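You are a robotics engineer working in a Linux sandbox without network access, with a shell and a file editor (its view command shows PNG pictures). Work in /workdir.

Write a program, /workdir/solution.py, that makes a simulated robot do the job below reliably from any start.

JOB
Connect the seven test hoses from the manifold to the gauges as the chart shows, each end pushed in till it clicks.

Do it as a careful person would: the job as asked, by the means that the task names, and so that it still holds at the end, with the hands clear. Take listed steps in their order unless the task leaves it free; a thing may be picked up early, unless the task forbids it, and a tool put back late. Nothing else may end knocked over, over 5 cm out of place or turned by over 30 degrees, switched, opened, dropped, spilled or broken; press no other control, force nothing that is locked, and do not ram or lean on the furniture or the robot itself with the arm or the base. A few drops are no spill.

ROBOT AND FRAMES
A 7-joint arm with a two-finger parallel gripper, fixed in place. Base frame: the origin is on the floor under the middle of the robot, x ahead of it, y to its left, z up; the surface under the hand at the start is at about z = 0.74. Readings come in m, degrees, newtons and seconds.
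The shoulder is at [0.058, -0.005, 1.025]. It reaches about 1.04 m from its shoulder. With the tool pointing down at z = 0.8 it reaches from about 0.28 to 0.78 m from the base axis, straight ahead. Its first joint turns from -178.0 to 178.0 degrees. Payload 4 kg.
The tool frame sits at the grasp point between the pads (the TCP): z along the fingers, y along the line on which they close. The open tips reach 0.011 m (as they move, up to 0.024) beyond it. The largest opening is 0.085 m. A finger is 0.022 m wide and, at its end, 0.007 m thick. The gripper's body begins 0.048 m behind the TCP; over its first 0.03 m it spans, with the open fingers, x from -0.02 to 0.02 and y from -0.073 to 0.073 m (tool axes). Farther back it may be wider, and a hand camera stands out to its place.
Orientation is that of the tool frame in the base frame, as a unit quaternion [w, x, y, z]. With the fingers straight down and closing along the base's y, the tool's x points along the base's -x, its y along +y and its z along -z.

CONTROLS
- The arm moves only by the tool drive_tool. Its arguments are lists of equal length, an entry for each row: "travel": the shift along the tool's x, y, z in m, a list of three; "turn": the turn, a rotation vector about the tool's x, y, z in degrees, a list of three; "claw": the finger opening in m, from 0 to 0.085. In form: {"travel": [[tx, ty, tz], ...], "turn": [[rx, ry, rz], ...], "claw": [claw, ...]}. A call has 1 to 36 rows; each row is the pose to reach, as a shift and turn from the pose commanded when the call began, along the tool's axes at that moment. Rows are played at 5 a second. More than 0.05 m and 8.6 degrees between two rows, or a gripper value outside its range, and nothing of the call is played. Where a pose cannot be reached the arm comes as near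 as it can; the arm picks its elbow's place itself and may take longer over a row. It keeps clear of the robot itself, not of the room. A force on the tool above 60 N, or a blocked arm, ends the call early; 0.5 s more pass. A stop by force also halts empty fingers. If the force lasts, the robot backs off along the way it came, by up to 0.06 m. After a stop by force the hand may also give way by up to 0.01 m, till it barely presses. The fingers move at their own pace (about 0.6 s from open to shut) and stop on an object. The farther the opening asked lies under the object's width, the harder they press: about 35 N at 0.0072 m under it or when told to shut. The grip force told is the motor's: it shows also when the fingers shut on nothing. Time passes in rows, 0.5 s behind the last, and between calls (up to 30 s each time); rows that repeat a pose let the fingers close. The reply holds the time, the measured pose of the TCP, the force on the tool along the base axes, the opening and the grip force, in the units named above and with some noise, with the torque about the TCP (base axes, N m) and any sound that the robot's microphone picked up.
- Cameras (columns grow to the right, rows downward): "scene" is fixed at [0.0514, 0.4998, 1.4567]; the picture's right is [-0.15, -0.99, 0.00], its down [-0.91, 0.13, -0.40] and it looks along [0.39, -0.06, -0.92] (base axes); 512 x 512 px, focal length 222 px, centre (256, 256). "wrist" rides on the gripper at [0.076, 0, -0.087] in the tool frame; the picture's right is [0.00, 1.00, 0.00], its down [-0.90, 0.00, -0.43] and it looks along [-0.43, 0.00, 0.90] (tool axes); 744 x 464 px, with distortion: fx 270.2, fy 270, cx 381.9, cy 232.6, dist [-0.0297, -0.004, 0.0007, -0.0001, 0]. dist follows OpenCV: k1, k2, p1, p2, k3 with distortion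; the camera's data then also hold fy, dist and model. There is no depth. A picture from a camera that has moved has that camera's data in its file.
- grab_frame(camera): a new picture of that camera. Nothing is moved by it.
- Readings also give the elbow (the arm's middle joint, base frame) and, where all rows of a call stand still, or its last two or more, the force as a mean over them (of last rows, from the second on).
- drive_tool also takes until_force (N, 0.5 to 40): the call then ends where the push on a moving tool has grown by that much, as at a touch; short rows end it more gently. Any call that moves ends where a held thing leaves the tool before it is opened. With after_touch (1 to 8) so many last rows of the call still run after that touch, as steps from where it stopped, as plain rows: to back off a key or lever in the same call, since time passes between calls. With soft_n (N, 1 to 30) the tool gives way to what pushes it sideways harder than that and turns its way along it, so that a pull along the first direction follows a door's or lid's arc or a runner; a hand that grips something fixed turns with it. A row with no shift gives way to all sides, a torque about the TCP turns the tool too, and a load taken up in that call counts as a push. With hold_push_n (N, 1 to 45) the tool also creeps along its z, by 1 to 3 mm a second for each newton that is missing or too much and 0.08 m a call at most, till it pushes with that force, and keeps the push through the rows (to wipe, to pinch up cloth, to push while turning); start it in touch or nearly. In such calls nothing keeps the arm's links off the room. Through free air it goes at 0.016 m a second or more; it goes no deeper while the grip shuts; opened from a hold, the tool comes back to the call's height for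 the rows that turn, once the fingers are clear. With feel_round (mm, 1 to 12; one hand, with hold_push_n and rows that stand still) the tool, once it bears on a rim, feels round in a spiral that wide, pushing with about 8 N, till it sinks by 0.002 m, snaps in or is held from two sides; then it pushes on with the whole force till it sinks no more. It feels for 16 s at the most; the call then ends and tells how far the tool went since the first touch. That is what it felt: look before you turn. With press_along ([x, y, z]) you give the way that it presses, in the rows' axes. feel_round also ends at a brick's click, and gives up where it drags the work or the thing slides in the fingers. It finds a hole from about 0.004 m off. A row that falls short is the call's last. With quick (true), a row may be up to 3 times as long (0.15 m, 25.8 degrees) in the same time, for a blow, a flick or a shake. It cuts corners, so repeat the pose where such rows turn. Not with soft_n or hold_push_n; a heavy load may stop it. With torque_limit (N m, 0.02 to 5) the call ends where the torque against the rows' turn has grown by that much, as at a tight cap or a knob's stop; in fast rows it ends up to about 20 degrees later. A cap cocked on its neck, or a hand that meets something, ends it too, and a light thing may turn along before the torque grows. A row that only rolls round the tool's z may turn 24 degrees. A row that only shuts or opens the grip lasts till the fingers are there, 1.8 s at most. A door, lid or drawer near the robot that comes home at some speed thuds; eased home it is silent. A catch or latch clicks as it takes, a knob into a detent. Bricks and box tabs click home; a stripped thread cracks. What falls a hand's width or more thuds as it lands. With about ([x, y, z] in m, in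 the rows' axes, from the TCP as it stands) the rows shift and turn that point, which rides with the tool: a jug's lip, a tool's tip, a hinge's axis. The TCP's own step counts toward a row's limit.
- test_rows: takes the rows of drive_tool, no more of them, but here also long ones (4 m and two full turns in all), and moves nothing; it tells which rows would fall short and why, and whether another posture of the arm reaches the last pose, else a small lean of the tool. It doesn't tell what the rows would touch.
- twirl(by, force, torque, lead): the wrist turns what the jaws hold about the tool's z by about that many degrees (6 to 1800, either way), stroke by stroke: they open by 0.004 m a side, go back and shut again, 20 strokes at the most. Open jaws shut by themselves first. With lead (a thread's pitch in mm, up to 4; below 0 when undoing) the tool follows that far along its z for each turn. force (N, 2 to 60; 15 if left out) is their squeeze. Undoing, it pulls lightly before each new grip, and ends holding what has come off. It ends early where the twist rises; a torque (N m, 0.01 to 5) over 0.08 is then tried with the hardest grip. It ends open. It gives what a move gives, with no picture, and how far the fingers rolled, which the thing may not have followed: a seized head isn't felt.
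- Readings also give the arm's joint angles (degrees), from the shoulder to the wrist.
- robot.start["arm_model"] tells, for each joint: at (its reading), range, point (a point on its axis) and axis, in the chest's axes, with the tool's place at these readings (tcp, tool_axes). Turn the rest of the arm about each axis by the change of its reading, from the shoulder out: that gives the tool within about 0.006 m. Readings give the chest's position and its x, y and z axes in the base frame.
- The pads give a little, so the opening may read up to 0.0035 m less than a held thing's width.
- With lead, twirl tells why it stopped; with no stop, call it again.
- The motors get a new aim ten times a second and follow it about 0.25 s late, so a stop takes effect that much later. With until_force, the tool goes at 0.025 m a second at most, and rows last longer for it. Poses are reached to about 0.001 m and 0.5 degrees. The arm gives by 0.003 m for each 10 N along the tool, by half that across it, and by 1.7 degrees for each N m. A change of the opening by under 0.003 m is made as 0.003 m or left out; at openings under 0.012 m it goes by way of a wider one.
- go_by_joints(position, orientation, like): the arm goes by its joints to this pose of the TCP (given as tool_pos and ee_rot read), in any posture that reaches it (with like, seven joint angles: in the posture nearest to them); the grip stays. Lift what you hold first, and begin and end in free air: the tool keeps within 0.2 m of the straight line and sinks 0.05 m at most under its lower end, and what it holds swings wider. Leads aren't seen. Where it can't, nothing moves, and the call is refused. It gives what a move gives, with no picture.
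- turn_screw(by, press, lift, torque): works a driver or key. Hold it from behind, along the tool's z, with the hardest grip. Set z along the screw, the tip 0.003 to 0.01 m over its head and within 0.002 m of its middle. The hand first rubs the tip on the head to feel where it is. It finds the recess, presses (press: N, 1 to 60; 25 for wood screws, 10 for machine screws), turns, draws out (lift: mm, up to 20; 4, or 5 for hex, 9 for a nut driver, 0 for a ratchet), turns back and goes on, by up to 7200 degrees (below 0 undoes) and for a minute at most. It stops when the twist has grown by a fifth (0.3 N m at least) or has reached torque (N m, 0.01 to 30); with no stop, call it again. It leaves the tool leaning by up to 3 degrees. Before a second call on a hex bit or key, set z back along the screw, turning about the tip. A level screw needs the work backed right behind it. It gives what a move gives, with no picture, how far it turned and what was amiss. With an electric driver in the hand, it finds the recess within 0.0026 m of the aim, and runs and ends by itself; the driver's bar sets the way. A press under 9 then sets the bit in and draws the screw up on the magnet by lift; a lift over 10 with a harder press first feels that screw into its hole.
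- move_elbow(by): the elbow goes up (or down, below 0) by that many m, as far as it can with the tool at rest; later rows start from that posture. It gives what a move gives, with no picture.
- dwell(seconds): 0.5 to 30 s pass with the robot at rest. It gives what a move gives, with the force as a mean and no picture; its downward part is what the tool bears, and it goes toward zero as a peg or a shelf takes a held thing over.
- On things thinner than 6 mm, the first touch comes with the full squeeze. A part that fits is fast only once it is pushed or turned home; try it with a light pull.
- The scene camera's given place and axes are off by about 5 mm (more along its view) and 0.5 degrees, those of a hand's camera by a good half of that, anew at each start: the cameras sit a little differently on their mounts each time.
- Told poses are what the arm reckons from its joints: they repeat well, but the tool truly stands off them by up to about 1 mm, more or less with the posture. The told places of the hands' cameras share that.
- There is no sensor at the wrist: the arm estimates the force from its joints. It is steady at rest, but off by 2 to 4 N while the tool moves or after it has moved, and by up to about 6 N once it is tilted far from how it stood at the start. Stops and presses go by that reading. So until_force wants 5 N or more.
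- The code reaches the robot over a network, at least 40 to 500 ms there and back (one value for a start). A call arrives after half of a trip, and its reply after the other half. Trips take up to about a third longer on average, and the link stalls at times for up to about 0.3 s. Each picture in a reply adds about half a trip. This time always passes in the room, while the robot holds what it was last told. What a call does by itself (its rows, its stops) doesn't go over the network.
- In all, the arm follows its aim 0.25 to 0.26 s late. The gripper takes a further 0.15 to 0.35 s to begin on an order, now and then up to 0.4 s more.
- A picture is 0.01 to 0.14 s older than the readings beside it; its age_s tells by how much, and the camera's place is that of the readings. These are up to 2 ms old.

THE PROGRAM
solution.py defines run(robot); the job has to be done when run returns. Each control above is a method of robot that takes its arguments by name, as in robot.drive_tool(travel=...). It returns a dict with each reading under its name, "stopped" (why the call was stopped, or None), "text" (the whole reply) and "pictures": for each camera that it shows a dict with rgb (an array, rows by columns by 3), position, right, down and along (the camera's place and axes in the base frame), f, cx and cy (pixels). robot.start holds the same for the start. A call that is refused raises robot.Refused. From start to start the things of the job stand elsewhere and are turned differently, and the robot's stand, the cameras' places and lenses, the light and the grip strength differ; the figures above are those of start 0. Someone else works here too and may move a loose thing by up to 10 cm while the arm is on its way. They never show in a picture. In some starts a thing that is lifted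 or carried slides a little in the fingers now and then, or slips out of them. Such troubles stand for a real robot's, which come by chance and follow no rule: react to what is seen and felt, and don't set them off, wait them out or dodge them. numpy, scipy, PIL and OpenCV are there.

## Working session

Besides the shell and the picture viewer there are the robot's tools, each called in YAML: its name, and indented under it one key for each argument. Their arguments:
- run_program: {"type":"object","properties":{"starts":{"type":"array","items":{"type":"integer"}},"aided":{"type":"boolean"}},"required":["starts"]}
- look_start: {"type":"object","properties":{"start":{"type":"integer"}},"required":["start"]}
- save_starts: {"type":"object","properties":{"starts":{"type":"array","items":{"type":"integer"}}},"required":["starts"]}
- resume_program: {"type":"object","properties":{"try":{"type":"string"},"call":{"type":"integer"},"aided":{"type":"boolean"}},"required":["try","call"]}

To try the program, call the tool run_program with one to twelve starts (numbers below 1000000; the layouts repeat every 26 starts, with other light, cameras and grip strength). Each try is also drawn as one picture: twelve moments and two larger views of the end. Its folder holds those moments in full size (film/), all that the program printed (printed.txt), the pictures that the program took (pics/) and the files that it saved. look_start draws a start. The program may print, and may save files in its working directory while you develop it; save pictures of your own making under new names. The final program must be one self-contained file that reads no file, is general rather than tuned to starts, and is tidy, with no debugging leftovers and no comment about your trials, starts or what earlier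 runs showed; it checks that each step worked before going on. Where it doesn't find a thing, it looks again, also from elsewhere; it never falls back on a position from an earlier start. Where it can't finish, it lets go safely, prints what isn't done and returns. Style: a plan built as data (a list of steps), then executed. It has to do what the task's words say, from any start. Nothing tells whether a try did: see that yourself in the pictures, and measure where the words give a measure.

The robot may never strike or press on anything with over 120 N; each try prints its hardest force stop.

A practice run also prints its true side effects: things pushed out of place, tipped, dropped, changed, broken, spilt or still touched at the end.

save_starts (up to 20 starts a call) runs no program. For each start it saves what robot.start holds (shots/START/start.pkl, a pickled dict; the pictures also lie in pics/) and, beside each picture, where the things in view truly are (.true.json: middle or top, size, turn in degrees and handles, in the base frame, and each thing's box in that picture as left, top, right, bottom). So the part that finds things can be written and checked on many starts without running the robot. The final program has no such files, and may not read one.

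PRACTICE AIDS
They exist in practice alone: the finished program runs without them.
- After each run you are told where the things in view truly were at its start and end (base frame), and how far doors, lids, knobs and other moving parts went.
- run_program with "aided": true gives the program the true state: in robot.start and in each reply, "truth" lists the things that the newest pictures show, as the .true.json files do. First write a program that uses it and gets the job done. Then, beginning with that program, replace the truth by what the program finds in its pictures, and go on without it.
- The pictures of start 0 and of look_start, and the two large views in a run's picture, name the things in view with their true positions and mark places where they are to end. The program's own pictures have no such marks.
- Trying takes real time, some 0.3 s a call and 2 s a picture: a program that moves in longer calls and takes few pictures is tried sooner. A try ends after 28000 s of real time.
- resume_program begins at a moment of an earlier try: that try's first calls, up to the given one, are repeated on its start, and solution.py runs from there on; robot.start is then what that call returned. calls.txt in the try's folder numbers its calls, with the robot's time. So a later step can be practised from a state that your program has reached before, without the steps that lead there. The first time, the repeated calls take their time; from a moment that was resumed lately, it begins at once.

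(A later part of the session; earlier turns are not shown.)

```bash
cd /workdir && cat src/i_hands.py src/j_plugger.py
```

```text
# ---------------------------------------------------------------- handling hoses

# A handle is a plug, or a stretch of hose (score 0) at some length along it.
Choice = namedtuple("Choice", "cost handle grasp along")
# A stop is a place (bench frame) for the held handle, or for the tip that hangs from it.
Stop = namedtuple("Stop", "place hanging pause", defaults=(False, 0))
LANE = -0.08


def hose_needed(ferrule, plug):
    """The length of hose that joins an upright ferrule to a held plug without a sharp bend."""
    span = plug.centre - 0.055 * plug.way - (ferrule + 0.03 * UP)
    bends = np.arccos(np.clip([unit(span)[..., 2], dot(unit(span), plug.way)], -1, 1))
    return np.linalg.norm(span, axis=-1) + 0.06 + 0.006 * (bends ** 2).sum(0)


class Handler:
    """Picks hoses up, carries them and lays them down."""

    def __init__(self, mover):
        self.arm, self.mover, self.random = mover.arm, mover, mover.random
        self.colour = self.held = self.along = None

    @property
    def room(self):
        return self.mover.room

    @property
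    def bench(self):
        return self.room.bench

    def grasp_costs(self, poses, claw, hoses, floor=0.001):
        """What speaks against coming down to tool poses and shutting the fingers there."""
        cost = np.full(len(poses.p), np.inf)
        fits = (self.room.gaps(poses, claw, [])[0] > floor) & (self.mover.reach(poses) < 0.73) & (poses.R[:, 2, 2] < -0.3)
        if fits.any():
            poses = pick_out(poses, fits)
            stages = [(0, claw), (0, claw - 0.01), (0.012, claw), (0.03, claw), (0.06, claw)]
            solid, fingers, body = np.min([self.room.gaps(shifted(poses, rise * UP), opening, hoses)
                                           for rise, opening in stages], 0)
            strain = np.maximum(*(self.mover.postures(shifted(poses, rise * UP))[1] for rise in (0, 0.06)))
            cost[fits] = (np.where(solid > floor, strain, np.inf) + 500 * over(0.004, fingers) + 80 * over(0.005, body)
                          + 3 * abs(poses.R[:, 2, 1]))
        return cost

    def best_grasp(self, colour, handle, tilts, rolls, depths, claws, flips):
        hoses = self.room.others(colour) + [without(self.room.hoses[colour], handle)]
        choices = []
        for claw in claws:
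            grasps = Grasp(*combinations(np.radians(tilts), np.radians(rolls), depths, claw, flips))
            cost = (self.grasp_costs(grasp_pose(handle, grasps), claw, hoses, 0.001 * (handle.score > 0))
                    + 300 * over(0.006, grasps.depth) + 20 * (max(depths) - grasps.depth) + 60 * (claws[0] - claw)
                    + abs(grasps.tilt - np.radians(tilts[0])) * (6 if len(flips) == 1 else 0.5))
            k = cost.argmin()
            choices.append(Choice(cost[k], handle, Grasp(*(values[k] for values in grasps)), None))
        return min(choices, key=lambda choice: choice.cost)

    def cheapest(self, choices, chance):
        """The best of the choices; by chance another one gets its turn."""
        return min(choices, key=lambda choice: choice.cost + chance * self.random.random(),
                   default=Choice(np.inf, None, None, None))

    def plugging_grasp(self, colour, chance):
        """The best grasp that leaves a plug's nose free and in the camera's view."""
        rolls = [0, -5, 5, *range(10, 351, 10)]
        return self.cheapest([self.best_grasp(colour, plug, (50, 46, 55), rolls, (0.004, 0.0058, 0.008, 0.01), (0.028, 0.023), [1])
                              for plug in self.room.hoses[colour].plugs], chance)

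    def moving_grasp(self, colour, chance):
        """The best grasp of any kind: on a plug, or else on the hose itself."""
        hose, tilts = self.room.hoses[colour], (0, 20, -20, 40, -40)
        choices = [self.best_grasp(colour, plug, tilts, (0, -10, 10, -30, 30, -60, 60), (0.003, 0.006), (0.028, 0.023), [1, -1])
                   for plug in hose.plugs]
        if self.cheapest(choices, 0).cost > 2.5 or chance > 1:
            points, ways = hose.points.copy(), unit(np.gradient(hose.points, axis=0))
            points[:, 2] = np.maximum(points[:, 2], TABLE + 0.003)
            for k in range(20 if self.room.anchors(colour) else 3, len(points) - 4, 2):
                if hose.seen[k - 2:k + 3].min() > 0.3 and hose.seen[:k].mean() > 0.3:
                    choice = self.best_grasp(colour, Plug(points[k], ways[k], 0), tilts, (0, -30, 30),
                                             (0.002, 0.006, 0.012), (0.028, 0.018), [1, -1])
                    along = HOSE_LENGTH * k / (len(points) - 1)
                    choices.append(choice._replace(cost=choice.cost + 1 + 12 * abs(along - 0.27), along=along))
        return self.cheapest(choices, chance)

    def pick(self, colour, choice, pictures):
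        """Take a hose as chosen, after a last look at it, and lift it a little."""
        arm, (_, handle, grasp, along) = self.arm, choice
        self.mover.travel(shifted(grasp_pose(handle, grasp), 0.06 * UP))
        picture = arm.look()
        arm.aim = picture.tool
        if along is None:
            handle = fit_plug(pictures + [picture], colour, handle, 0.5, 300)
            in_view = picture.shows(picture.project(handle.centre + np.outer([-0.03, 0, 0.02], handle.way))).all()
            if in_view and fit_plug([picture], colour, handle, 0.15).score < 0.55 * handle.score:
                raise Setback(f"the {colour} plug is no longer where it was")
        pose = grasp_pose(handle, grasp)
        pose = shifted(pose, over(0.001, self.room.gaps(stacked([pose]), grasp.claw, [])[0][0]) * UP)
        arm.move(shifted(pose, 0.02 * UP), claw=grasp.claw)
        if arm.lower(0.02 if along is None else 0.022, 8, 0.004) and arm.pose.p[2] > pose.p[2] + 0.003:
            raise Setback("the fingers came down on something")
        held = in_tool(handle, arm.pose)
        arm.move(claw=0, rest=1)
        if not (0.0125 < arm.opening < 0.0195 if along is None else 0.0015 < arm.opening < 0.006):
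            raise Setback(f"the fingers did not get hold of the {colour} hose")
        self.colour, self.held, self.along = colour, held, along
        arm.move(shifted(arm.aim, 0.04 * UP))

    def hanging_tip(self, axes):
        """Where the far tip of a lifted hose hangs, from the TCP."""
        centre, way = axes @ self.held.centre, axes @ self.held.way
        if self.along is not None:
            return centre + 0.02 * way * [1, 1, 0] - self.tail() * UP
        under = unit(axes[..., 2] - way * dot(axes[..., 2], way)[:, None])
        back = 0.055 + 0.035 * np.minimum(np.linalg.norm(way[:, :2], axis=1, keepdims=True), 0.7)
        return centre + back * unit((under - way) * [1, 1, 0]) - (0.348 + 0.06 * way[:, 2:]) * UP

    def tail(self):
        """How much hose hangs from the fingers when they lift it."""
        if self.along is None:
            return HOSE_LENGTH
        return 0.02 + max(HOSE_LENGTH - self.along, 0 if self.room.anchors(self.colour) else self.along)

    def stop_poses(self, stop, axes, count=70):
        """Poses for a stop with the hand turned about as given, their postures and what speaks against them."""
        room, random, place = self.room, self.random, self.bench.world(stop.place)
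        size = np.linspace(0, 1, count)[:, None]
        axes = Rotation.from_rotvec(0.5 * size * random.normal(0, 1, (count, 3))).as_matrix() @ axes
        stray = size * random.normal(0, 0.05, (count, 1)) * self.mover.inward(place) * (stop.place[2] > 0.02 and not stop.pause)
        poses = Pose(place + stray - (self.hanging_tip(axes) if stop.hanging else axes @ self.held.centre), axes)
        taut = 0
        for port in room.anchors(self.colour):
            lead, root = (self.along or HOSE_LENGTH + 0.02) - 0.03, room.ferrule(port)
            span = poses.p + axes @ self.held.centre - root
            poses = shifted(poses, -over(np.linalg.norm(span, axis=1, keepdims=True), lead - 0.015) * unit(span))
            taut = 60 * over(hose_needed(root, in_base(self.held, poses)), lead - 0.035)
        q, strain = self.mover.postures(poses)
        solid, *soft = room.gaps(poses, self.arm.opening, room.others(self.colour))
        return poses, q, (strain + taut + 30 * np.linalg.norm(stray, axis=1) + 60 * over(0.02, np.min(soft, 0))
                          + 6 * over(axes[:, 2, 2], -0.55) + np.where(solid < 0.008, np.inf, 0))

    def carry(self, stops, goal=None):
        """Go by way of the stops to a pose, turning the hand on the way as arm and hose allow."""
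        arm = self.arm
        layers = [(stacked([goal]), *self.mover.postures(stacked([goal])))] if goal else []
        last = layers[0][1][0] if goal else arm.posture
        shares = np.minimum(np.linspace(0, 1, len(stops) + 1)[1:, None] * len(stops) / max(len(stops) - 2, 1), 1)
        turns = arm.joints.forward(arm.posture + shares * (last - arm.posture))[1]
        layers = [self.stop_poses(stop, axes) for stop, axes in zip(stops, turns)] + layers
        totals, before, ways = np.zeros(1), arm.posture[None], [[]]
        for (_, q, cost), stop in zip(layers, [Stop(None), *stops]):
            steps = totals + np.square(q[:, None] - before) @ [1, 1, 1, 1, 1, 2, 0.5] * (1 + 3 * stop.pause)
            totals, before = steps.min(1) + cost, q
            ways = [ways[parent] + [k] for k, parent in enumerate(steps.argmin(1))]
        if not np.isfinite(totals.min()):
            raise Setback("there is no way to carry a hose")
        for (poses, q, _), k, stop in zip(layers, ways[totals.argmin()], [*stops, Stop(None)]):
            arm.swing(pick_out(poses, k), q[k])
            if stop.pause:
                arm.wait(stop.pause)
            if arm.opening < 0.001:
                raise Setback("a hose slipped out of the fingers")

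    def place_of(self, pose):
        return self.bench.local(in_base(self.held, pose).centre)

    def landing_stops(self, landing):
        """Stops that lift the hose till it hangs, lead it around the fixtures and set its far tip on a spot."""
        x, y, z = self.place_of(self.arm.pose)
        stops = [Stop([x, y, max(z, 0.6 * self.tail())])]
        corners = [[np.sign(x) * max(abs(x), 0.25) if y > -0.05 else x, max(y, LANE)], landing[:2]]
        if corners[0][0] * landing[0] < 0.21 * abs(corners[0][0]):
            corners[1:1] = [[np.clip(u, -0.24, 0.24), LANE] for u, v in corners if v > -0.05]
        path = [np.array(corners[0])]
        for corner in corners[1:]:
            path += list(np.linspace(path[-1], corner, int(np.linalg.norm(corner - path[-1]) / 0.18) + 2)[1:])
        stops += [Stop([*point, 0.035], True) for point in path[:-1]]
        return stops + [Stop([*landing[:2], 0.025], True, 2.5), Stop([*landing[:2], -0.02], True)]

    def arching_stops(self, port, end):
        """Stops that lead the held end of a hose seated in a port between a place and the space above that port."""
        root = self.bench.local(self.bench.ports[port])
        if abs(end[0]) < 0.19 and end[1] > -0.03:
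            return [Stop([*end[:2], 0.2]), Stop([*(0.35 * root + 0.65 * end)[:2], 0.275]), Stop([root[0], -0.02, 0.295])]
        return [Stop([(0.2 * root + 0.8 * end)[0], end[1] if end[1] > 0 else min(end[1], LANE), 0.16]),
                Stop([(0.6 * root + 0.4 * end)[0], min(end[1], -0.06) if end[1] < 0 else 0, 0.26])]

    def carry_to(self, goal, landing=None):
        """Carry the held handle to a pose. The far end of a loose hose is left at the landing (bench frame)."""
        here, there = self.place_of(self.arm.pose), self.place_of(goal)
        for port in self.room.anchors(self.colour):
            return self.carry(self.arching_stops(port, here) + self.arching_stops(port, there)[::-1], goal)
        middle = 0.6 * there + 0.4 * landing
        self.carry(self.landing_stops(landing) + [Stop([*middle[:2], 0.4 * self.tail() + 0.6 * there[2]])], goal)

    def landings(self, port):
        """Spots (bench frame) where the free plug of a hose seated in a port may be left, and their costs."""
        bench, room = self.bench, self.room
        radius, angle = combinations([0.16, 0.19, 0.215], np.radians(np.arange(0, 360, 6.0)))
        ways = heading(angle)
        spots = bench.ports[port] + radius[:, None] * ways + (0.009 - PORT_HEIGHT) * UP
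        x, y, _ = bench.local(spots).T
        fits = (y > TABLE_EDGE + 0.065) & (y < 0.03) & ((abs(x) > 0.23) | (y < -0.065))
        spots, ways, radius, y = spots[fits], ways[fits], radius[fits], y[fits]
        hoses = room.others(self.colour)
        cost = 60 * over(0.05, hose_gap(spots, hoses)) + 20 * abs(radius - 0.19) + 40 * over(-0.07, y)
        for skew in (-25, 0, 25):
            plugs = Plug(spots, unit(ways @ turn(UP, skew).T - 0.2 * UP), 1)
            poses = grasp_pose(plugs, Grasp(np.radians(50), 0, 0.0058, 0.028, 1))
            cost += np.minimum(self.grasp_costs(poses, 0.028, hoses), 4) / 3
        return bench.local(spots), cost

    def resting_place(self, soon):
        """A pose in which to lay the held handle down so that its plug can be taken well, and the hose's far end."""
        bench, room, anchors = self.bench, self.room, self.room.anchors(self.colour)
        x, y, angle = combinations(np.arange(-0.4, 0.41, 0.04), np.arange(-0.1, 0.2, 0.03), np.radians(np.arange(0, 360, 15)))
        plugs = Plug(bench.world(np.c_[x, y, np.full(len(x), 0.0075)]), heading(angle + bench.yaw - np.pi / 2), 1)
        length = 0.08 if anchors else 0.8 * self.tail()
        lines = plugs.centre[:, None] + np.linspace(0.02, -length, 12)[:, None] * plugs.way[:, None]
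        local = bench.local(lines)
        cost = 60 * over(0.05, hose_gap(lines, room.others(self.colour))).mean(1) + 20 * over(-0.07, local[..., 1]).max(1)
        cost += 2 * np.linalg.norm(plugs.centre - self.arm.pose.p, axis=1) + (0 if soon else 15 * over(0.06, local[..., 1]).mean(1))
        cost[(room.solid_gap(lines + 0.03 * UP).min(1) < 0.032) | (local[..., 1].min(1) < TABLE_EDGE + 0.06)
             | (abs(local[..., 0]).max(1) > 0.46) | ((abs(local[..., 0]) < 0.21) & (local[..., 1] > -0.06)).any(1)] = np.inf
        for port in anchors:
            span = (plugs.centre - bench.ports[port]) * [1, 1, 0]
            cost += 30 * abs(np.linalg.norm(span, axis=1) - 0.22) + 10 * (1 - dot(unit(span), plugs.way))
        order = np.argsort(cost)[:150]
        plugs = Plug(plugs.centre[order], plugs.way[order], 1)
        poses = holding(self.held, tip_of(plugs) + 0.004 * UP, plugs.way, UP)
        taking = grasp_pose(plugs, Grasp(np.radians(50), 0, 0.0058, 0.028, 1))
        cost = (cost[order] + self.grasp_costs(poses, 0.028, room.others(self.colour))
                + soon * self.grasp_costs(taking, 0.028, room.others(self.colour)).clip(0, 20))
        k = cost.argmin()
        if not np.isfinite(cost[k]):
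            raise Setback("there is no place to lay a hose down")
        return pick_out(poses, k), lines[order[k], -1]

    def lay_down(self, soon):
        """Lay the held hose down in a free place, to be plugged in soon or later."""
        arm, bench, colour, anchors = self.arm, self.bench, self.colour, self.room.anchors(self.colour)
        if anchors and self.along is not None:
            spots, cost = self.landings(anchors[0])
            spot, root = spots[(cost + self.random.random(len(cost))).argmin()], bench.local(bench.ports[anchors[0]])
            rest = spot + 0.7 * self.tail() * unit((root - spot) * [1, 1, 0]) + 0.5 * self.tail() * UP
            self.carry(self.landing_stops(spot) + [Stop([*rest[:2], max(rest[2], 0.12 * (rest[1] > -0.06))])])
            self.room.hoses[colour] = trailing(self.room.ferrule(anchors[0]), bench.world(spot))
        else:
            pose, end = self.resting_place(soon)
            self.carry_to(shifted(pose, 0.04 * UP), bench.local(end))
            arm.lower(0.043, 6, 0.005)
            plug = in_base(self.held, pose)
            hose = trailing(self.room.ferrule(anchors[0]), plug.centre) if anchors else guessed(np.linspace(end, plug.centre, 40))
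            self.room.hoses[colour] = hose
        self.let_go()
        arm.move(shifted(arm.aim, 0.06 * UP))

    def give_up(self):
        """Open the fingers on a hose that cannot be laid down, and note where it is to be looked for."""
        room, below = self.room, self.arm.pose.p * [1, 1, 0] + TABLE * UP
        for port in room.anchors(self.colour)[:1]:
            room.hoses[self.colour] = trailing(room.ferrule(port), below)
        if not room.anchors(self.colour):
            room.hoses[self.colour] = guessed(below + 0.07 * heading(np.linspace(0, 2 * np.pi, 40)))
        self.let_go()

    def let_go(self, claw=READY):
        self.arm.move(claw=claw, rest=1)
        self.colour = self.held = self.along = None


# ---------------------------------------------------------------- plugging in

class Plugger(Handler):
    """Brings held plugs into ports and pushes them home."""

    def lean_costs(self, port, leans):
        """What speaks against the hand leaning these ways at a port."""
        top, hoses = self.bench.ports[port], self.room.others(self.colour)
        cost, gaps = np.zeros(len(leans)), []
        for held, depth in ((self.held, 0.007), (self.held, -0.05), (pushing_grip(), 0.012)):
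            poses = holding(held, top - depth * UP, -UP, leans)
            cost = np.maximum(cost, self.mover.postures(poses)[1])
            gaps.append(self.room.gaps(poses, 0.02, hoses))
        solid, fingers, body = np.min(gaps, 0)
        return cost + 600 * over(0.004, solid) + 200 * over(0.005, fingers) + 70 * over(0.02, body)

    def bring(self, port):
        """Carry the held plug to above a port. Gives the way the hand leans, and where the other end was left."""
        bench, top = self.bench, self.bench.ports[port]
        leans = heading(bench.yaw + np.radians(np.arange(80, 281, 10)))
        cost, landing = self.lean_costs(port, leans), None
        if not self.room.anchors(self.colour):
            spots, costs = self.landings(port)
            toward = unit((bench.world(spots) - top) * [1, 1, 0])
            costs += 1.5 * np.linalg.norm(spots - self.place_of(self.arm.pose), axis=1)
            costs = costs[:, None] + 2.5 * over(toward @ leans.T, -0.5)
            k = (costs + cost).min(1).argmin()
            cost, landing = cost + costs[k] - costs[k].min(), spots[k]
        if cost.min() > 15:
            raise Setback(f"the hand has no room at port {PORTS[port]}")
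        lean = leans[cost.argmin()]
        self.carry_to(holding(self.held, top + 0.05 * UP, -UP, lean), landing)
        return lean, landing

    def line_up(self, port, lean, height):
        """Hold the plug upright over a port, by what the camera shows of it in the fingers."""
        arm = self.arm
        picture = arm.look()
        self.held = fit_held([picture], self.held, HEXAGON)
        if arm.opening < 0.0125 or self.held.score < 0.4:
            raise Setback("the plug is no longer held well")
        arm.aim = picture.tool
        arm.move(holding(self.held, self.bench.ports[port] + height * UP, -UP, lean), step=0.01, degrees=4, rest=1)

    def depth(self, port, held):
        return (self.bench.ports[port] - tip_of(in_base(held, self.arm.pose)))[2]

    def enter(self, port, lean):
        """Feel for the hole with the plug's tip, always at the likeliest spot that is left."""
        arm, top = self.arm, self.bench.ports[port]
        arm.move(holding(self.held, top + 0.012 * UP, -UP, lean), step=0.015)
        self.line_up(port, lean, 0.005)
        step, side = 0.00025, np.cross(UP, lean)
        spots = lattice(np.zeros(3), lean, side, 0.007, 0.004, step)
        for spread in (1.0, 1.4, 2.0, 2.5):
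            self.line_up(port, lean, 0.003)
            belief = np.exp(-0.5 * ((spots @ lean / 0.0016) ** 2 + (spots @ side / 0.0005) ** 2) / spread ** 2)
            for _ in range(round(4 * spread)):
                spot = spots.reshape(-1, 3)[ndimage.gaussian_filter(belief, 0.0006 / step).argmax()]
                arm.move(holding(self.held, top + spot + 0.003 * UP, -UP, lean), rest=1)
                arm.lower(0.009, 5, 0.0012)
                if 0.0008 < self.depth(port, self.held) < 0.003:
                    arm.lower(0.004, 8, 0.001)
                if self.depth(port, self.held) > 0.0028:
                    way = self.held.way - arm.aim.R.T @ spot / (0.025 - HEXAGON)
                    self.held = Plug(self.held.centre + HEXAGON * (self.held.way - unit(way)), unit(way), self.held.score)
                    return
                belief *= 1 - 0.9 * np.exp(-0.5 * (np.linalg.norm(spots - spot, axis=-1) / 0.0008) ** 4)
                arm.move(shifted(arm.aim, (0.003 + self.depth(port, self.held)) * UP))
            arm.move(shifted(arm.aim, 0.002 * UP), rest=1)
        raise Setback(f"the plug did not find port {PORTS[port]}")

    def push(self, port, held, lean, force, offsets, enough=1.0):
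        """Press a plug down its port while the hand is kept over it, at one offset after another, till it clicks."""
        arm, clicks = self.arm, self.arm.clicks
        line = holding(held, self.bench.ports[port] - self.depth(port, held) * UP, -UP, lean)
        arm.move(line, degrees=2, rest=2)
        unloaded, sunk, drift, offsets = arm.force[2], 0.0, np.zeros(3), list(offsets)
        for _ in range(10 + 3 * len(offsets)):
            load = arm.force[2] - unloaded
            if arm.clicks > clicks or self.depth(port, held) > enough:
                break
            astray = (line.p + offsets[0] - arm.pose.p) * [1, 1, 0]
            if load > force - 2 and np.linalg.norm(astray) < 0.0008:
                offsets.pop(0)
                if not offsets:
                    break
                astray = (line.p + offsets[0] - arm.pose.p) * [1, 1, 0]
            deeper = np.clip((force - load) / 2000, -0.002, 0.004)
            drift = (drift + 0.8 * astray) * (1 + deeper / sunk * 0.5 if sunk > 0.005 else 1)
            sunk += deeper
            arm.move(shifted(line, drift - sunk * UP), step=0.003, rest=2)
        arm.move(shifted(line, (arm.pose.p - line.p) * UP), step=0.008)
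        return arm.clicks > clicks

    def seat(self, port, lean):
        """Push a plug in as far as it goes easily, then take it by the ferrule and push on its shoulder."""
        arm, top, grip = self.arm, self.bench.ports[port], pushing_grip()
        side = np.cross(UP, lean)
        if self.push(port, self.held, lean, 11, [np.zeros(3)], 0.0075):
            return
        depth = min(self.depth(port, self.held), 0.007)
        if depth < 0.004:
            raise Setback(f"the plug sticks at the mouth of port {PORTS[port]}")
        offsets = [0.001 * (a * lean + b * side) for a, b in
                   ((0, 0), (1.5, 0), (-1.5, 0), (0, 1.3), (0, -1.3), (3, 0), (-3, 0), (4.5, 0), (-4.5, 0))]
        for force in (25, 32):
            arm.move(claw=0.022, rest=1)
            arm.move(holding(grip, top - depth * UP, -UP, lean), step=0.01)
            arm.move(claw=0, rest=1)
            self.held = grip
            if not 0.006 < arm.opening < 0.0125:
                raise Setback(f"the plug did not stay in port {PORTS[port]}")
            if self.push(port, grip, lean, force, offsets):
                return
        raise Setback(f"the plug did not click in port {PORTS[port]}")

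    def leave(self, lean):
        """Let go of a seated plug and draw the hand back from it."""
        self.let_go(0.022)
        ways = stacked([shifted(self.arm.aim, back * lean + rise * UP) for back, rise in ((0.05, 0.05), (0.035, 0.05), (0.02, 0.05), (0, 0.05))])
        self.arm.move(pick_out(ways, (self.mover.postures(ways)[1] + np.arange(4)).argmin()))
        self.arm.move(claw=READY)

    def plug_in(self, port):
        room, colour = self.room, self.colour
        lean, landing = self.bring(port)
        self.enter(port, lean)
        self.seat(port, lean)
        room.seated[port] = colour
        start = room.ferrule(room.anchors(colour)[0])
        room.hoses[colour] = arch(start, room.ferrule(port)) if landing is None else trailing(start, self.bench.world(landing))
        self.leave(lean)
```

```bash
cd /workdir && cat src/k_job.py dev/hooks.py dev/watches.py dev/full.py dev/x6.py dev/fake.py dev/common.py mk.sh lg.sh
```

```text
# ---------------------------------------------------------------- the job

Step = namedtuple("Step", "title action tries")


def gauge_orders():
    """All orders of the hoses in which the gauges that are connected always stand in one unbroken run."""
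    colours = sorted(CHART, key=lambda colour: ENDS[colour][1])
    orders = []
    for sides in product((0, -1), repeat=len(colours) - 1):
        rest = list(colours)
        orders.append(([rest.pop(side) for side in sides] + rest)[::-1])
    return orders


class Job:
    def __init__(self, robot):
        self.arm = Arm(robot)
        self.mover = Mover(self.arm)
        self.finder = Finder(self.mover)
        self.hand = Plugger(self.mover)
        self.setbacks = 0

    @property
    def room(self):
        return self.mover.room

    def shift(self, colour, pictures, soon):
        """Move a hose to a place where it can be taken well. Tells whether it could be got hold of."""
        choice = self.hand.moving_grasp(colour, self.setbacks)
        if choice.cost > 4 + 2 * self.setbacks:
            return False
        self.hand.pick(colour, choice, pictures)
        self.hand.lay_down(soon)
        return True

    def clear_way(self, colour):
        """Lay aside the hoses that hinder this one."""
        for other in self.room.hindering(colour) if not self.room.anchors(colour) else []:
            pictures = self.finder.locate(other)
            if other in self.room.hindering(colour) and not self.shift(other, pictures, False):
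                raise Setback(f"the {other} hose cannot be taken")

    def connect(self, colour, port):
        """Take a free plug of a hose and push it home in a port."""
        for shifts in range(3):
            if port in self.room.seated:
                return
            pictures = self.finder.locate(colour)
            choice = self.hand.plugging_grasp(colour, self.setbacks)
            if choice.cost < 3 + 2 * shifts or not self.shift(colour, pictures, True):
                if not np.isfinite(choice.cost):
                    break
                self.hand.pick(colour, choice, pictures)
                return self.hand.plug_in(port)
        raise Setback(f"no plug of the {colour} hose can be taken")

    def recover(self):
        """Get the hand free and into the open after a setback."""
        arm, hand = self.arm, self.hand
        for action in ("lay down", "open", "rise"):
            try:
                if action == "lay down" and hand.held and arm.opening > 0.001 and arm.claw == 0:
                    arm.move(shifted(arm.pose, 0.03 * UP))
                    hand.lay_down(True)
                elif action == "open":
                    hand.give_up() if hand.held else hand.let_go()
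                elif action == "rise":
                    arm.move(shifted(arm.aim, over(TABLE + 0.13, arm.aim.p[2]) * UP))
            except Setback:
                continue

    def preparation(self):
        return [Step("find the bench", self.finder.find_bench, 3),
                Step("find the hoses", partial(self.finder.survey, CHART), 2)]

    def connections(self):
        """The steps for all hoses, in the order that needs the fewest of them laid aside."""
        hindering = {colour: self.room.hindering(colour) for colour in CHART}
        order = min(gauge_orders(), key=lambda order: len(
            {other for k, colour in enumerate(order) for other in hindering[colour] if other in order[k:]}))
        steps = []
        for colour in order:
            steps.append(Step(f"clear the way for the {colour} hose", partial(self.clear_way, colour), 2))
            steps += [Step(f"plug the {colour} hose into {PORTS[port]}", partial(self.connect, colour, port), 5)
                      for port in ENDS[colour]]
        return steps

    def perform(self, step):
        """Try a step till it has worked. Tells whether it has."""
        for self.setbacks in range(step.tries):
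            try:
                step.action()
                return True
            except Setback as setback:
                print(f"{step.title}: {setback}")
                self.recover()
        return False


def run(robot):
    job = Job(robot)
    for step in job.preparation():
        if not job.perform(step):
            print(f"Not done: could not {step.title}.")
            return
    for step in job.connections():
        if not job.perform(step):
            print(f"Not done: could not {step.title}.")




# ---- development hooks (not part of the final program)
import pickle as _pk, time as _tm, traceback as _tb
np.set_printoptions(suppress=True,linewidth=170,precision=4)
LOG=[]; _TXT=open('log.txt','w'); CALLS=[0]; JOB=[None]; STEP=[0]
def log(*a):
    _TXT.write(' '.join(str(x) for x in a)+'\n'); _TXT.flush()
def plain(x):
    if isinstance(x,Picture): return ('pic',getattr(x,'index',None))
    if isinstance(x,Bench): return ('bench',x.origin[0],x.origin[1],x.yaw)
    if isinstance(x,(tuple,list)): return [plain(y) for y in x]
    if isinstance(x,dict): return {k:plain(v) for k,v in x.items()}
    if isinstance(x,np.ndarray): return x.copy()
    return x if x is None or isinstance(x,(int,float,str,set,np.generic)) else str(type(x))
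def rec(kind,**k):
    LOG.append(dict(kind=kind,call=CALLS[0],**plain(k)))
def dump(): _pk.dump(LOG,open('log.pkl','wb'))
class Counted:
    def __init__(s,r): s._r=r; s.start=r.start; s.Refused=r.Refused; s.truth=None; s.time=0
    def __getattr__(s,n):
        f=getattr(s._r,n)
        def g(**k):
            CALLS[0]+=1
            try: r=f(**k)
            except s._r.Refused as e:
                log(CALLS[0],n,'REFUSED',str(e)[:300]); raise
            if r.get('truth'): s.truth=r['truth']
            if 'joint angles' in r:
                s.time=r['time']
                extra=[l for l in r['text'].splitlines() if l.startswith('heard') or 'reach' in l or 'short' in l]
                like=('like',[int(a) for a in k['like']]) if 'like' in k and np.abs(np.array(k['like'])-r['joint angles']).max()>12 else ''
                odd=(r['stopped'] and 'until_force' not in k) or extra
                log(('!' if odd else '')+str(CALLS[0]),n[:5],r['time'],len(k.get('travel',[])),'q',[int(a) for a in r['joint angles']],LL(np.array(r['tool_pos'])),'F',r.get('mean force',r['wrist_force']),'o',r['opening'],r['grip_force'],r['stopped'] or '',extra or '',like)
                LOG.append(dict(kind='move',call=CALLS[0],n=n,time=r['time'],q=r['joint angles'],pose=tuple(read_pose(r)),F=r.get('mean force',r['wrist_force']),o=r['opening'],truth=[(t['name'],t['centre'],t.get('tilt')) for t in r.get('truth') or [] if 'hose' in t['name']]))
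            return r
        return g
def LB(p): return '(%.0f %.0f %.0f)'%tuple(np.array(p)*1000)
def LL(p):
    j=JOB[0]
    return '(%.1f %.1f %.1f)'%tuple(j.mover.room.bench.local(p)*1000) if j and j.mover.room else str(p)
def PL(pl):
    b=JOB[0].mover.room.bench; w=pl.way@b.axes
    return '%s az%.0f el%.0f s%.2f'%(LL(pl.centre),np.degrees(np.arctan2(w[1],w[0])),np.degrees(np.arcsin(w[2])),pl.score)
def HH(h): return '%s pitch %.1f yaw %.1f %.2f'%((h.centre*1000).round(1),np.degrees(np.arctan2(h.way[0],h.way[2])),np.degrees(h.way[1]),h.score)
def TT(colour,near=None,r=0.08):
    j=JOB[0]; near=j.arm.pose.p if near is None else near
    T=[t for t in (j.arm.robot.truth or []) if t['name']==f'{colour} hose plug']
    return ' '.join('T%s tilt %s'%(LL(np.array(t['centre'])),t.get('tilt')) for t in T if np.linalg.norm(t['centre']-near)<r)
_look=Arm.look
def _look2(self,camera='wrist'):
    p=_look(self,camera); p.index=CALLS[0]
    rec('pic',index=p.index,camera=camera,tool=p.tool,opening=self.opening,mount=self.mount.copy(),balance=self.balance.copy(),truth=getattr(self.robot,'truth',None),pose=self.pose)
    log(CALLS[0],'PIC',camera)
    return p
Arm.look=_look2
def state(j):
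    a=j.arm; room=j.mover.room
    return dict(step=STEP[0],mount=a.mount,balance=a.balance,eyes=np.array(a.eyes),eye=a.eye,aim=a.aim,claw=a.claw,clicks=a.clicks,
      reply={k:v for k,v in a.reply.items() if k not in('pictures','truth')},bench=room and room.bench,hoses=room and room.hoses,seated=room and room.seated,colour=j.hand.colour,held=j.hand.held,along=j.hand.along,
      extra={k:v for k,v in vars(j).items() if isinstance(v,(int,float,list,dict,set,str))})
def un_hose(h): return Hose(h[0],h[1],[Plug(*p) for p in h[2]])
def restore(j,s):
    a=j.arm; a.mount,a.balance,a.eyes,a.eye,a.aim,a.claw,a.clicks=s['mount'],s['balance'],list(s['eyes']),Pose(*s['eye']),Pose(*s['aim']),s['claw'],s['clicks']
    a.reply=s['reply']; room=j.mover.room=Room(Bench(*s['bench'][1:]))
    room.hoses={c:un_hose(h) for c,h in s['hoses'].items()}; room.seated=dict(s['seated'])
    j.hand.along=s.get('along'); j.hand.colour=s['colour']; j.hand.held=s['held'] and Plug(*s['held']); vars(j).update(s['extra'])
def watch(name,owner=None,say=None,keep=False,before=None):
    f=getattr(owner,name) if owner else globals()[name]
    def g(*a,**k):
        b=a[1:] if owner else a
        if keep: rec('state',at=name,args=b,state=state(JOB[0]))
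        if before: log('>',CALLS[0],name,before(*a,**k))
        t=_tm.process_time()
        try: r=f(*a,**k)
        except Setback as e:
            log('<',CALLS[0],name,'SETBACK',e); raise
        t=_tm.process_time()-t
        rec(name,args=b,kw=k,result=r,cpu=t)
        if say: log('<',CALLS[0],name,'%.1fs'%t,say(r,*a,**k))
        return r
    setattr(owner,name,g) if owner else globals().__setitem__(name,g)
def GG(c): return 'none' if c.handle is None else 'cost %.1f %s tilt %.0f roll %.0f depth %.1f claw %.0f flip %d'%(c.cost,PL(c.handle),np.degrees(c.grasp.tilt),np.degrees(c.grasp.roll),c.grasp.depth*1000,c.grasp.claw*1000,c.grasp.flip)
def HO(h): return 'none' if not h else 'r%.2f '%(rating(h) if h.seen is not None else 0)+' | '.join(PL(p) for p in h.plugs)
def AZ(v):
    w=v@JOB[0].mover.room.bench.axes; return '%.0f'%np.degrees(np.arctan2(w[1],w[0]))
watch('find_hose'); watch('calibrate',say=lambda r,*a:str(r[1]*1000)); watch('follow_hose'); watch('free_ends',Finder,lambda r,s,P,c,p:' || '.join('%.2f sn%.2f %s'%(end_rating(h,s.room.ferrule(p)),h.seen.mean(),' '.join(PL(q) for q in h.plugs)) for h in r))
watch('fit_held',say=lambda r,*a:HH(r)+' from '+HH(a[1])+' '+TT(JOB[0].hand.colour)+' M'+LL(in_base(r,a[0][0].tool).centre))
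watch('survey',Finder,lambda r,*a:''.join('\n     %s %s'%(c,HO(h)) for c,h in r.items()))
watch('locate',Finder,lambda r,s,c:'%s %d pics %s %s'%(c,len(r),HO(s.room.hoses[c]),TT(c,r=9)),keep=True)
watch('plugging_grasp',Handler,lambda r,*a:GG(r),keep=True); watch('moving_grasp',Handler,lambda r,*a:GG(r))
watch('pick',Handler,lambda r,s,*a:'o %.4f '%s.arm.opening+HH(s.held),keep=True)
watch('resting_place',Handler,lambda r,s,*a:PL(in_base(s.held,r[0]))+' end '+LL(r[1]),keep=True)
watch('bring',Plugger,lambda r,s,*a:'lean '+AZ(r[0])+(' land '+LB(r[1]) if r[1] is not None else ''),keep=True)
watch('enter',Plugger,lambda r,s,p,l:'depth %.1f '%(s.depth(p,s.held)*1000)+TT(s.colour),keep=True)
watch('push',Plugger,lambda r,s,p,h,*a:'%s depth %.1f '%(r,s.depth(p,h)*1000)+TT(s.colour))
watch('carry',Handler,before=lambda s,stops,*a:' '.join(LB(t.place)+'h'*t.hanging for t in stops)); watch('connections',Job,lambda r,s:str({c:s.room.hindering(c) for c in CHART if s.room.hindering(c)})+' '+' '.join(t.title.split()[-2] for t in r[::3]))
watch('seat',Plugger,keep=True); watch('leave',Plugger,keep=True); watch('recover',Job,lambda *a:'',keep=True)
_perform=Job.perform
def _perform2(self,step):
    rec('state',at='step',args=[step.title],state=state(self)); dump()
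    log('=====',CALLS[0],'t=%.0f'%self.arm.robot.time,step.title)
    ok=_perform(self,step); STEP[0]+=1
    if not ok: log('===== FAILED',step.title)
    return ok
Job.perform=_perform2
_init=Job.__init__
def _init2(self,robot):
    _init(self,robot); JOB[0]=self
Job.__init__=_init2
def print(*a): log('PRINT',*a)
def revive(robot,name,call,at=None):
    import glob,builtins
    d=sorted(glob.glob(f'/workdir/runs/{name}*'))[-1]; start=int(d.split('start')[-1])
    L=_pk.load(open(d+'/log.pkl','rb')); s=[e for e in L if e['kind']=='state' and e['call']==call and at in(None,e['at'])][0]
    st,sight=[e for e in L if e['kind']=='origin'][0]['data']
    c=Counted(robot); c.start=st
    j=Job.__new__(Job); mv=Arm.move; lk=Arm.look
    Arm.move=lambda *a,**k:None
    def fake_look(self,*a):
        p=Picture(st['pictures']['wrist']); p.tool=read_pose(st); p.hide_fingers(READY); return p
    Arm.look=fake_look; j.__init__(c); Arm.move=mv; Arm.look=lk
    restore(j,s['state']); CALLS[0]=call; STEP[0]=s['state']['step']; c.time=s['state']['reply']['time']
    LOG.append(dict(kind='origin',call=call,data=(st,None)))
    return j,s
def guarded(f):
    import builtins
    try: f()
    except Exception:
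        log(_tb.format_exc()); builtins.print('EXC',_tb.format_exc().splitlines()[-1])
    finally:
        j=JOB[0]
        if j and j.mover.room: rec('state',at='end',args=[],state=state(j)); builtins.print('seated',len(j.mover.room.seated),'t',j.arm.robot.time,'calls',CALLS[0])
        dump()
def origin(robot):
    st={k:v for k,v in robot.start.items() if k!='truth'}; st['pictures']={'wrist':st['pictures']['wrist']}
    LOG.append(dict(kind='origin',call=0,data=(st,None)))
class Enough(Exception): pass
_p3=Job.perform
def _perform3(self,step):
    if STEP[0]>=globals().get('LIMIT',99) or self.arm.robot.time>globals().get('TMAX',9999): raise Enough()
    ok=_p3(self,step)
    if not ok and globals().get('STOP',0): raise Enough()
    return ok
Job.perform=_perform3
_run=run
def run(robot):
    origin(robot)
    def go():
        try: _run(Counted(robot))
        except Enough: pass
    guarded(go)
def run(robot):
    def go():
        j,s=revive(robot,'027_start0',87,'plugging_grasp')
        a,h,b=j.arm,j.hand,j.room.bench
        def gp(plug,tilt,d,sf):
            t=np.radians(tilt); side,n=across(plug.way)
            R=frame(np.sin(t)*plug.way-np.cos(t)*n,np.cos(t)*plug.way+np.sin(t)*n)
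            corner=plug.centre+sf*plug.way-d*n
            return Pose(corner-R@[-0.011,0,FINGERTIP],R)
        def truth():
            T=[t for t in a.robot.truth if t['name']=='red hose plug']
            t=min(T,key=lambda t:np.linalg.norm(t['centre']-a.pose.p))
            return np.array(t['centre']),t['tilt']
        def show(tag,pic=False):
            if pic: p=a.look()
            c,tl=truth(); P=a.pose; ht=np.degrees(np.arccos(-P.R[2,2]))
            corner=P.p+P.R@[-0.011,0,FINGERTIP]
            log('SHOW',tag,'hand tilt %.1f'%ht,'corner',LL(corner),'plug',LL(c),'tilt',tl,'in tool',(P.R.T@(c-P.p)*1000).round(1),'pitch %.1f'%(tl-ht),'o',a.opening,'g',a.reply['grip_force'],'F',a.force)
            if pic:
                pt=np.radians(tl-ht); g=Plug(P.R.T@(c-P.p),np.array([np.sin(pt),0,np.cos(pt)]),1)
                h.held=g; fit_held([p],g,HEXAGON)
        def mv(*p,**k):
            try: a.move(*p,**k)
            except Setback as e: log('SETBACK',e,a.reply['stopped'])
        def pivot(flat,t0,d,sf,light):
            xf=d/np.sin(np.radians(max(t0,12))); F=sf+xf*np.cos(np.radians(t0))
            if light: mv(claw=a.opening-light,rest=1); show('light')
            for t in np.linspace(t0,56,4)[1:]:
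                dd=min(max(xf*np.sin(np.radians(t)),d)+0.0003,0.0068)
                mv(gp(flat,t,dd,F-xf*np.cos(np.radians(t))),degrees=4,rest=1); show('pivot')
            mv(claw=0,rest=1); show('shut',True)
            mv(shifted(a.aim,0.02*UP),rest=1); show('lifted',True)
        plug=min(j.room.hoses['red'].plugs,key=lambda p:b.local(p.centre)[1]); h.colour='red'
        flat=Plug(plug.centre*[1,1,0]+(TABLE+0.0075)*UP,unit(plug.way*[1,1,0]),1)
        pose=gp(flat,20,0.0035,-0.005)
        j.mover.travel(shifted(pose,0.06*UP)); a.look()
        mv(shifted(pose,0.02*UP),claw=0.026); a.lower(0.02,8,0.004); show('down',True)
        mv(claw=0,rest=1); show('picked'); mv(shifted(a.aim,0.05*UP)); show('up',True)
        mv(shifted(pose,0.004*UP)); a.lower(0.0045,6,0.001); show('laid',True)
        pivot(flat,20,0.0035,-0.005,0.002)
        for t0,d,sf,light in ((20,0.0035,-0.005,0),(0,0.0025,-0.004,0.002),(35,0.0045,-0.004,0.001),(20,0.0035,-0.005,0.001)):
            mv(shifted(a.aim,-0.02*UP)); mv(claw=0.022,rest=2); show('cage',True)
            c,tl=truth(); w=flat.way
            mv(gp(flat,t0,d,sf),degrees=6,rest=1); show('cage back',True)
            c,tl=truth(); e=np.radians(tl-90)
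            now=Plug(c,np.cos(e)*w+np.sin(e)*UP,1)
            mv(gp(now,t0,d,sf),rest=1); mv(claw=0,rest=1); show('regrip t0=%d light %g'%(t0,light))
            if a.opening<0.01: break
            mv(shifted(a.aim,0.01*UP)); mv(shifted(gp(flat,t0,d,sf),0.004*UP)); a.lower(0.0045,6,0.001); show('laid')
            pivot(flat,t0,d,sf,light)
    guarded(go)
# offline planner test with a kinematic stand-in for the robot; usage: fake.py RUN
import os,sys; os.makedirs('/tmp/fake'+sys.argv[1],exist_ok=True); os.chdir('/tmp/fake'+sys.argv[1])
exec(open('/workdir/dev/common.py').read())
for _f in ('hooks','watches'): exec(compile(open(f'/workdir/dev/{_f}.py').read(),_f,'exec'))
import builtins
name=sys.argv[1]; start=int(name.split('start')[1])
st=pickle.load(open(f'/workdir/shots/{start%26}/start.pkl','rb'))
class Fake:
    class Refused(Exception): pass
    def __init__(s):
        s.start=st; s.k=Kinematics(st); s.pose=read_pose(st); s.q=np.radians(st['joint angles']); s.o=0.085; s.t=0; s.heard=''; s.F=0
        pic=Picture(st['pictures']['wrist']); s.eye=Pose(s.pose.R.T@(pic.told.p-s.pose.p),s.pose.R.T@pic.told.R)
    def rep(s,short=False):
        x,y,z,w=Rotation.from_matrix(s.pose.R).as_quat(); h=s.heard; s.heard=''
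        return {'time':round(s.t,1),'tool_pos':s.pose.p.tolist(),'ee_rot':[w,x,y,z],'joint angles':np.degrees(s.q).tolist(),'wrist_force':[0,0,0],'opening':s.o,'grip_force':0,'stopped':None,'text':h+('\nout of reach' if short else '')}
    def drive_tool(s,travel,turn,claw,**k):
        s.t+=0.2*len(travel)+0.9
        s.pose=Pose(s.pose.p+s.pose.R@travel[-1],s.pose.R@Rotation.from_rotvec(turn[-1],degrees=True).as_matrix())
        q,ok=s.k.solve(s.pose.p[None],s.pose.R[None],0); s.q=q[0]
        if claw[-1]>0: s.o=claw[-1]
        elif s.o>0.0177: s.o=0.0093 if abs(s.o-0.022)<1e-6 else 0.003 if s.thin else 0.0176
        return s.rep(not ok[0])
    def go_by_joints(s,position,orientation,like):
        w,x,y,z=orientation; s.pose=Pose(np.array(position),Rotation.from_quat([x,y,z,w]).as_matrix())
        s.t+=abs(np.radians(like)-s.q).max()/np.radians(20)+1; s.q=np.radians(like); return s.rep()
    def dwell(s,seconds): s.t+=seconds; return s.rep()
    def grab_frame(s,camera):
        d=dict(st['pictures']['wrist']); R=s.pose.R@s.eye.R; s.t+=0.5
        d.update(position=s.pose.p+s.pose.R@s.eye.p,right=R[:,0],down=R[:,1],along=R[:,2]); return {'pictures':{'wrist':d}}
fake=Fake(); job=Job(Counted(fake)); R=Run(name)
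job.mover.room=Room(un_bench(R.of('survey')[0]['bench'])) if 'bench' in R.of('survey')[0] else None
if job.room is None:
    s=[e for e in R.of('state') if e['state']['hoses']][0]['state']; job.mover.room=Room(un_bench(s['bench'])); job.room.hoses={c:un_hose(h) for c,h in s['hoses'].items()}
else:
    job.room.hoses={c:un_hose(v[0][0]) for c,v in pickle.load(open('/workdir/v/survey.pkl','rb'))[name].items()}
def find_hose(pictures,colour,bench,*a):
    h=job.room.hoses[colour]
    if not h.plugs:
        w=unit((h.points[-1]-h.points[0])*[1,1,0]); c=h.points[-1]*[1,1,0]+0.7475*UP; pts=np.linspace(c-0.025*w,c-0.25*w,57)
        h=Hose(pts,np.ones(len(pts)),[Plug(c,w,0.8),Plug(pts[-1]-0.025*w,-w,0.8)])
    return Hose(h.points,np.ones(len(h.points)),h.plugs)
def follow_hose(pictures,colour,plug,ceiling):
    h=job.room.hoses[colour]; w=unit((h.points[-1]-h.points[0])*[1,1,0])
    return Hose(h.points,np.ones(len(h.points)),[plug]+(h.plugs or [Plug(h.points[-1]*[1,1,0]+0.748*UP+0.025*w,w,0.8)]))
find_plugs=lambda *a:[]
fit_plug=lambda pictures,colour,guess,*a:guess
fit_held=lambda pictures,guess,pivot:guess._replace(score=0.7)
Finder.refresh=lambda *a:None
_pick=Handler.pick
def pick(self,c,ch,P): fake.thin=ch.along is not None; return _pick(self,c,ch,P)
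Handler.pick=pick
_push=Plugger.push
def push(self,port,held,lean,force,*a):
    if force>20: self.arm.move(holding(held,self.bench.ports[port]-0.012*UP,-UP,lean)); return True
    return _push(self,port,held,lean,force,*a)
Plugger.push=push
def go():
    for step in job.connections(): job.perform(step)
guarded(go)
assert b'__main__' not in open('log.pkl','rb').read()
import glob, json, pickle, sys, time, os
for _f in sorted(glob.glob('/workdir/src/*.py')):
    exec(compile(open(_f).read(), _f, 'exec'))
def load(png):
    d=json.load(open(png[:-4]+'.json')); d['rgb']=cv2.imread(png)[...,::-1].copy()
    return Picture(d)
def pics(run,cam='wrist'): return [load(f) for f in sorted(glob.glob(f'/workdir/runs/{run}/pics/*_{cam}.png'))]
def save(name,img): cv2.imwrite(f'/workdir/v/{name}.png',np.clip(img,0,255).astype(np.uint8)[...,::-1] if img.ndim==3 else np.clip(img,0,255).astype(np.uint8))
def grid(ims,n):
    h=max(i.shape[0] for i in ims); w=max(i.shape[1] for i in ims)
    ims=[np.pad(i,((0,h-i.shape[0]),(0,w-i.shape[1]),(0,0))) for i in ims]
    ims+= [np.zeros_like(ims[0])]*(-len(ims)%n)
    return np.vstack([np.hstack(ims[i:i+n]) for i in range(0,len(ims),n)])
S14=(0,2,6,12,14,15,17,18,20,23,24,25)
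def cal14(s):
    o,yaw,m=pickle.load(open('/workdir/cal14.pkl','rb'))[s]
    P=pics(f'014_start{s}')[1:]
    for p in P: p.remount(m)
    return Bench(o[0],o[1],yaw),m,P
def truth(s):
    T=[]
    for c in ('scene','wrist'):
        for t in json.load(open(f'/workdir/shots/{s%26}/pics/000_{c}.true.json'))['things']:
            if not any(t['name']==u['name'] and t['centre']==u['centre'] for u in T): T.append(t)
    return T
EYE=Pose(np.array([0.076,0,-0.087]),np.array([[0,-0.9026,-0.4305],[1,0,0],[0,-0.4305,0.9026]]))
def tool_of(p,eye=EYE):
    R=p.told.R@eye.R.T
    return Pose(p.told.p-R@eye.p,R)
def prep14(s):
    b,m,P=cal14(s)
    g=lattice(b.world([0,0.05,0.003]),b.ex,b.ey,0.42,0.1,0.004)
    im=sample(P[0].rgb,P[0].project(g)); grey=np.median(im[abs(b.local(g)[...,0])>0.2],0)
    for k,p in enumerate(P):
        p.rgb*=grey.mean()/grey
        p.tool=tool_of(p); p.hide_fingers(0.085 if k<8 else (0.03,0.017,0,0)[k-8])
    return b,m,P
def draw_plug(img,p,pl,col=(255,0,255),z=1):
    side=unit(np.cross(pl.way,pl.centre-p.position))
    prof=[(-25,4.4),(-13,4.4),(-13,6),(-9,6),(-8.2,8.4),(12.2,8.4),(13,3.5),(25,3.5)]
    pts=np.array([pl.centre+(s*pl.way+r*side)/1000 for s,r in prof+[(s,-r) for s,r in prof[::-1]]])
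    cv2.polylines(img,[((p.project(pts)+0.5)*z*16-8).astype(np.int32)],True,col,1,cv2.LINE_AA,4)
np.set_printoptions(suppress=True,linewidth=170,precision=4)
def tri(obs):
    A=np.zeros((3,3));b=np.zeros(3)
    for c,uv in obs:
        d=c.rays(np.array(uv,float))[0]; M=np.eye(3)-np.outer(d,d); A+=M; b+=M@c.position
    return np.linalg.solve(A,b)
COL=dict(red=(255,0,0),orange=(255,140,0),yellow=(255,255,0),green=(0,255,0),blue=(0,120,255),white=(255,0,255),black=(0,255,255))
class Run:
    def __init__(s,name):
        s.dir=sorted(glob.glob(f'/workdir/runs/{name}*'))[-1] if not os.path.isdir(f'/workdir/runs/{name}') else f'/workdir/runs/{name}'
        s.log=pickle.load(open(s.dir+'/log.pkl','rb')); s.meta={e['index']:e for e in s.log if e['kind']=='pic'}
        s.files=sorted(glob.glob(s.dir+'/pics/*.png'),key=lambda f:int(os.path.basename(f).split('_')[0])); s.cache={}
        s.files=[f for f in s.files if not os.path.basename(f).startswith('000')]
        s.file=dict(zip(sorted(s.meta),s.files[-len(s.meta):] if len(s.files)>=len(s.meta) else s.files))
    def pic(s,i):
        if isinstance(i,(tuple,list)): i=i[1]
        if i not in s.cache:
            e=s.meta[i]; p=load(s.file[i]); p.index=i
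            if e['camera']=='wrist':
                p.tool=Pose(*e['tool']); p.rgb*=e['balance']; p.remount(e['mount']); p.hide_fingers(e['opening'])
            if len(s.cache)>25: s.cache.clear()
            s.cache[i]=p
        return s.cache[i]
    def of(s,kind): return [e for e in s.log if e['kind']==kind]
def un_hose(h): return Hose(h[0],h[1],[Plug(*p) for p in h[2]])
def un_bench(b): return Bench(*b[1:])
def draw_hose(img,p,h,c,z=1):
    cv2.polylines(img,[((p.project(h.points)+0.5)*z*16-8).astype(np.int32)],False,COL[c],1,cv2.LINE_AA,4)
    for pl in h.plugs: draw_plug(img,p,pl,COL[c],z)
def u8(p): return np.ascontiguousarray(np.clip(p.rgb,0,255).astype(np.uint8))
#!/bin/bash
cd /workdir; if [ -z "$1" ]; then cat src/*.py > solution.py; else (cat src/*.py dev/hooks.py dev/watches.py; echo "$2"; cat dev/$1.py) > solution.py; fi; python3 -m py_compile solution.py
#!/bin/bash
# lg.sh RUN from to [width] [all]
d=/workdir/runs/$1; [ -d $d ] || d=$(ls -d /workdir/runs/$1*|tail -1)
f="PIC|^[0-9]+ (drive|go_by|dwell)"; [ -n "$5" ] && f="PIC"
awk -v a=${2:-0} -v b=${3:-99999} '{s=$0; sub(/^[^0-9]*/,"",s); if ($0!~/^PRINT|^  |FAILED/) n=s+0; if(n>=a&&n<=b) print}' $d/log.txt | grep -vE "$f" | cut -c1-${4:-190}
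```

```bash
cd /workdir && ls runs | tail -12; for d in runs/027_*; do echo == $d; grep -n -B7 "pop" $d/log.txt | cut -c1-200 | head -40; done
```

```text
026_start0
026_start12
026_start14
026_start2
026_start20
027_start0
027_start12
027_start14
027_start2
027_start20
028_start0
029_start0
== runs/027_start0
619-> 475 carry (-57 -87 104) (-57 -80 35)h (-157 -57 35)h (-257 -34 25)h (-257 -34 -20)h (-144 -16 120)
620-476 go_by 997.4 0 q [57, 57, 0, 59, -19, 93, -33] (-54.4 -74.9 117.3) F [-1.5, -1.6, 1.5] o 0.0035 35.0   
621-477 go_by 999.2 0 q [69, 41, 1, 63, -3, 88, -29] (-73.6 -64.3 216.1) F [-1.8, -1.5, -1.3] o 0.0035 34.6   
622-478 go_by 1001.2 0 q [64, 47, -1, 60, -20, 82, -19] (-141.8 -38.1 191.6) F [-1.7, -2.2, 0.4] o 0.0035 35.0   
623-479 go_by 1003.4 0 q [63, 65, -1, 32, -26, 103, -10] (-166.4 -21.9 161.1) F [-0.8, -2.1, 0.3] o 0.0032 34.9   
624-480 dwell 1006.7 0 q [63, 65, -1, 32, -26, 103, -10] (-166.3 -22.0 161.3) F [-0.65, -2.2, 0.41] o 0.0032 34.6   
625-481 go_by 1008.5 0 q [62, 73, -1, 24, -31, 109, 1] (-175.0 -23.1 136.2) F [-1.5, -1.1, 0.5] o 0.0032 34.3   
626:!482 go_by 1011.2 0 q [76, 55, 0, 50, 3, 85, -3] (-142.3 -19.4 136.9) F [-3.3, -1.4, 0.4] o 0.0032 34.8  ['heard: pop'] 
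--
1031-820 drive 1626.2 4 q [78, 41, -12, 109, 97, 33, 51] (-134.9 -5.3 96.1) F [-0.32, -4.85, 15.87] o 0.0093 34.7   
1032-821 drive 1627.8 4 q [78, 41, -12, 109, 99, 33, 49] (-134.9 -5.5 95.6) F [1.09, -3.21, 19.12] o 0.0093 34.8   
1033-822 drive 1629.4 4 q [78, 42, -12, 109, 100, 34, 48] (-135.1 -5.9 93.6) F [1.46, -3.09, 21.1] o 0.0093 34.6   
1034-!823 drive 1630.6 3 q [78, 42, -12, 109, 100, 33, 48] (-134.8 -7.4 89.3) F [-1.2, -4.8, 2.1] o 0.0093 34.8 stopped in row 2: the force on the tool passed its limit at 60 N (the readings are from 
1035-< 823 push SETBACK the hand was stopped or fell short
1036-< 823 seat SETBACK the hand was stopped or fell short
1037-PRINT plug the red hose into A: the hand was stopped or fell short
1038:!824 drive 1631.8 2 q [77, 38, -13, 109, 93, 33, 55] (-135.1 -7.9 120.1) F [-1.2, -1.4, 0.1] o 0.0093 34.7  ['heard: pop'] 
== runs/027_start12
== runs/027_start14
== runs/027_start2
== runs/027_start20
```

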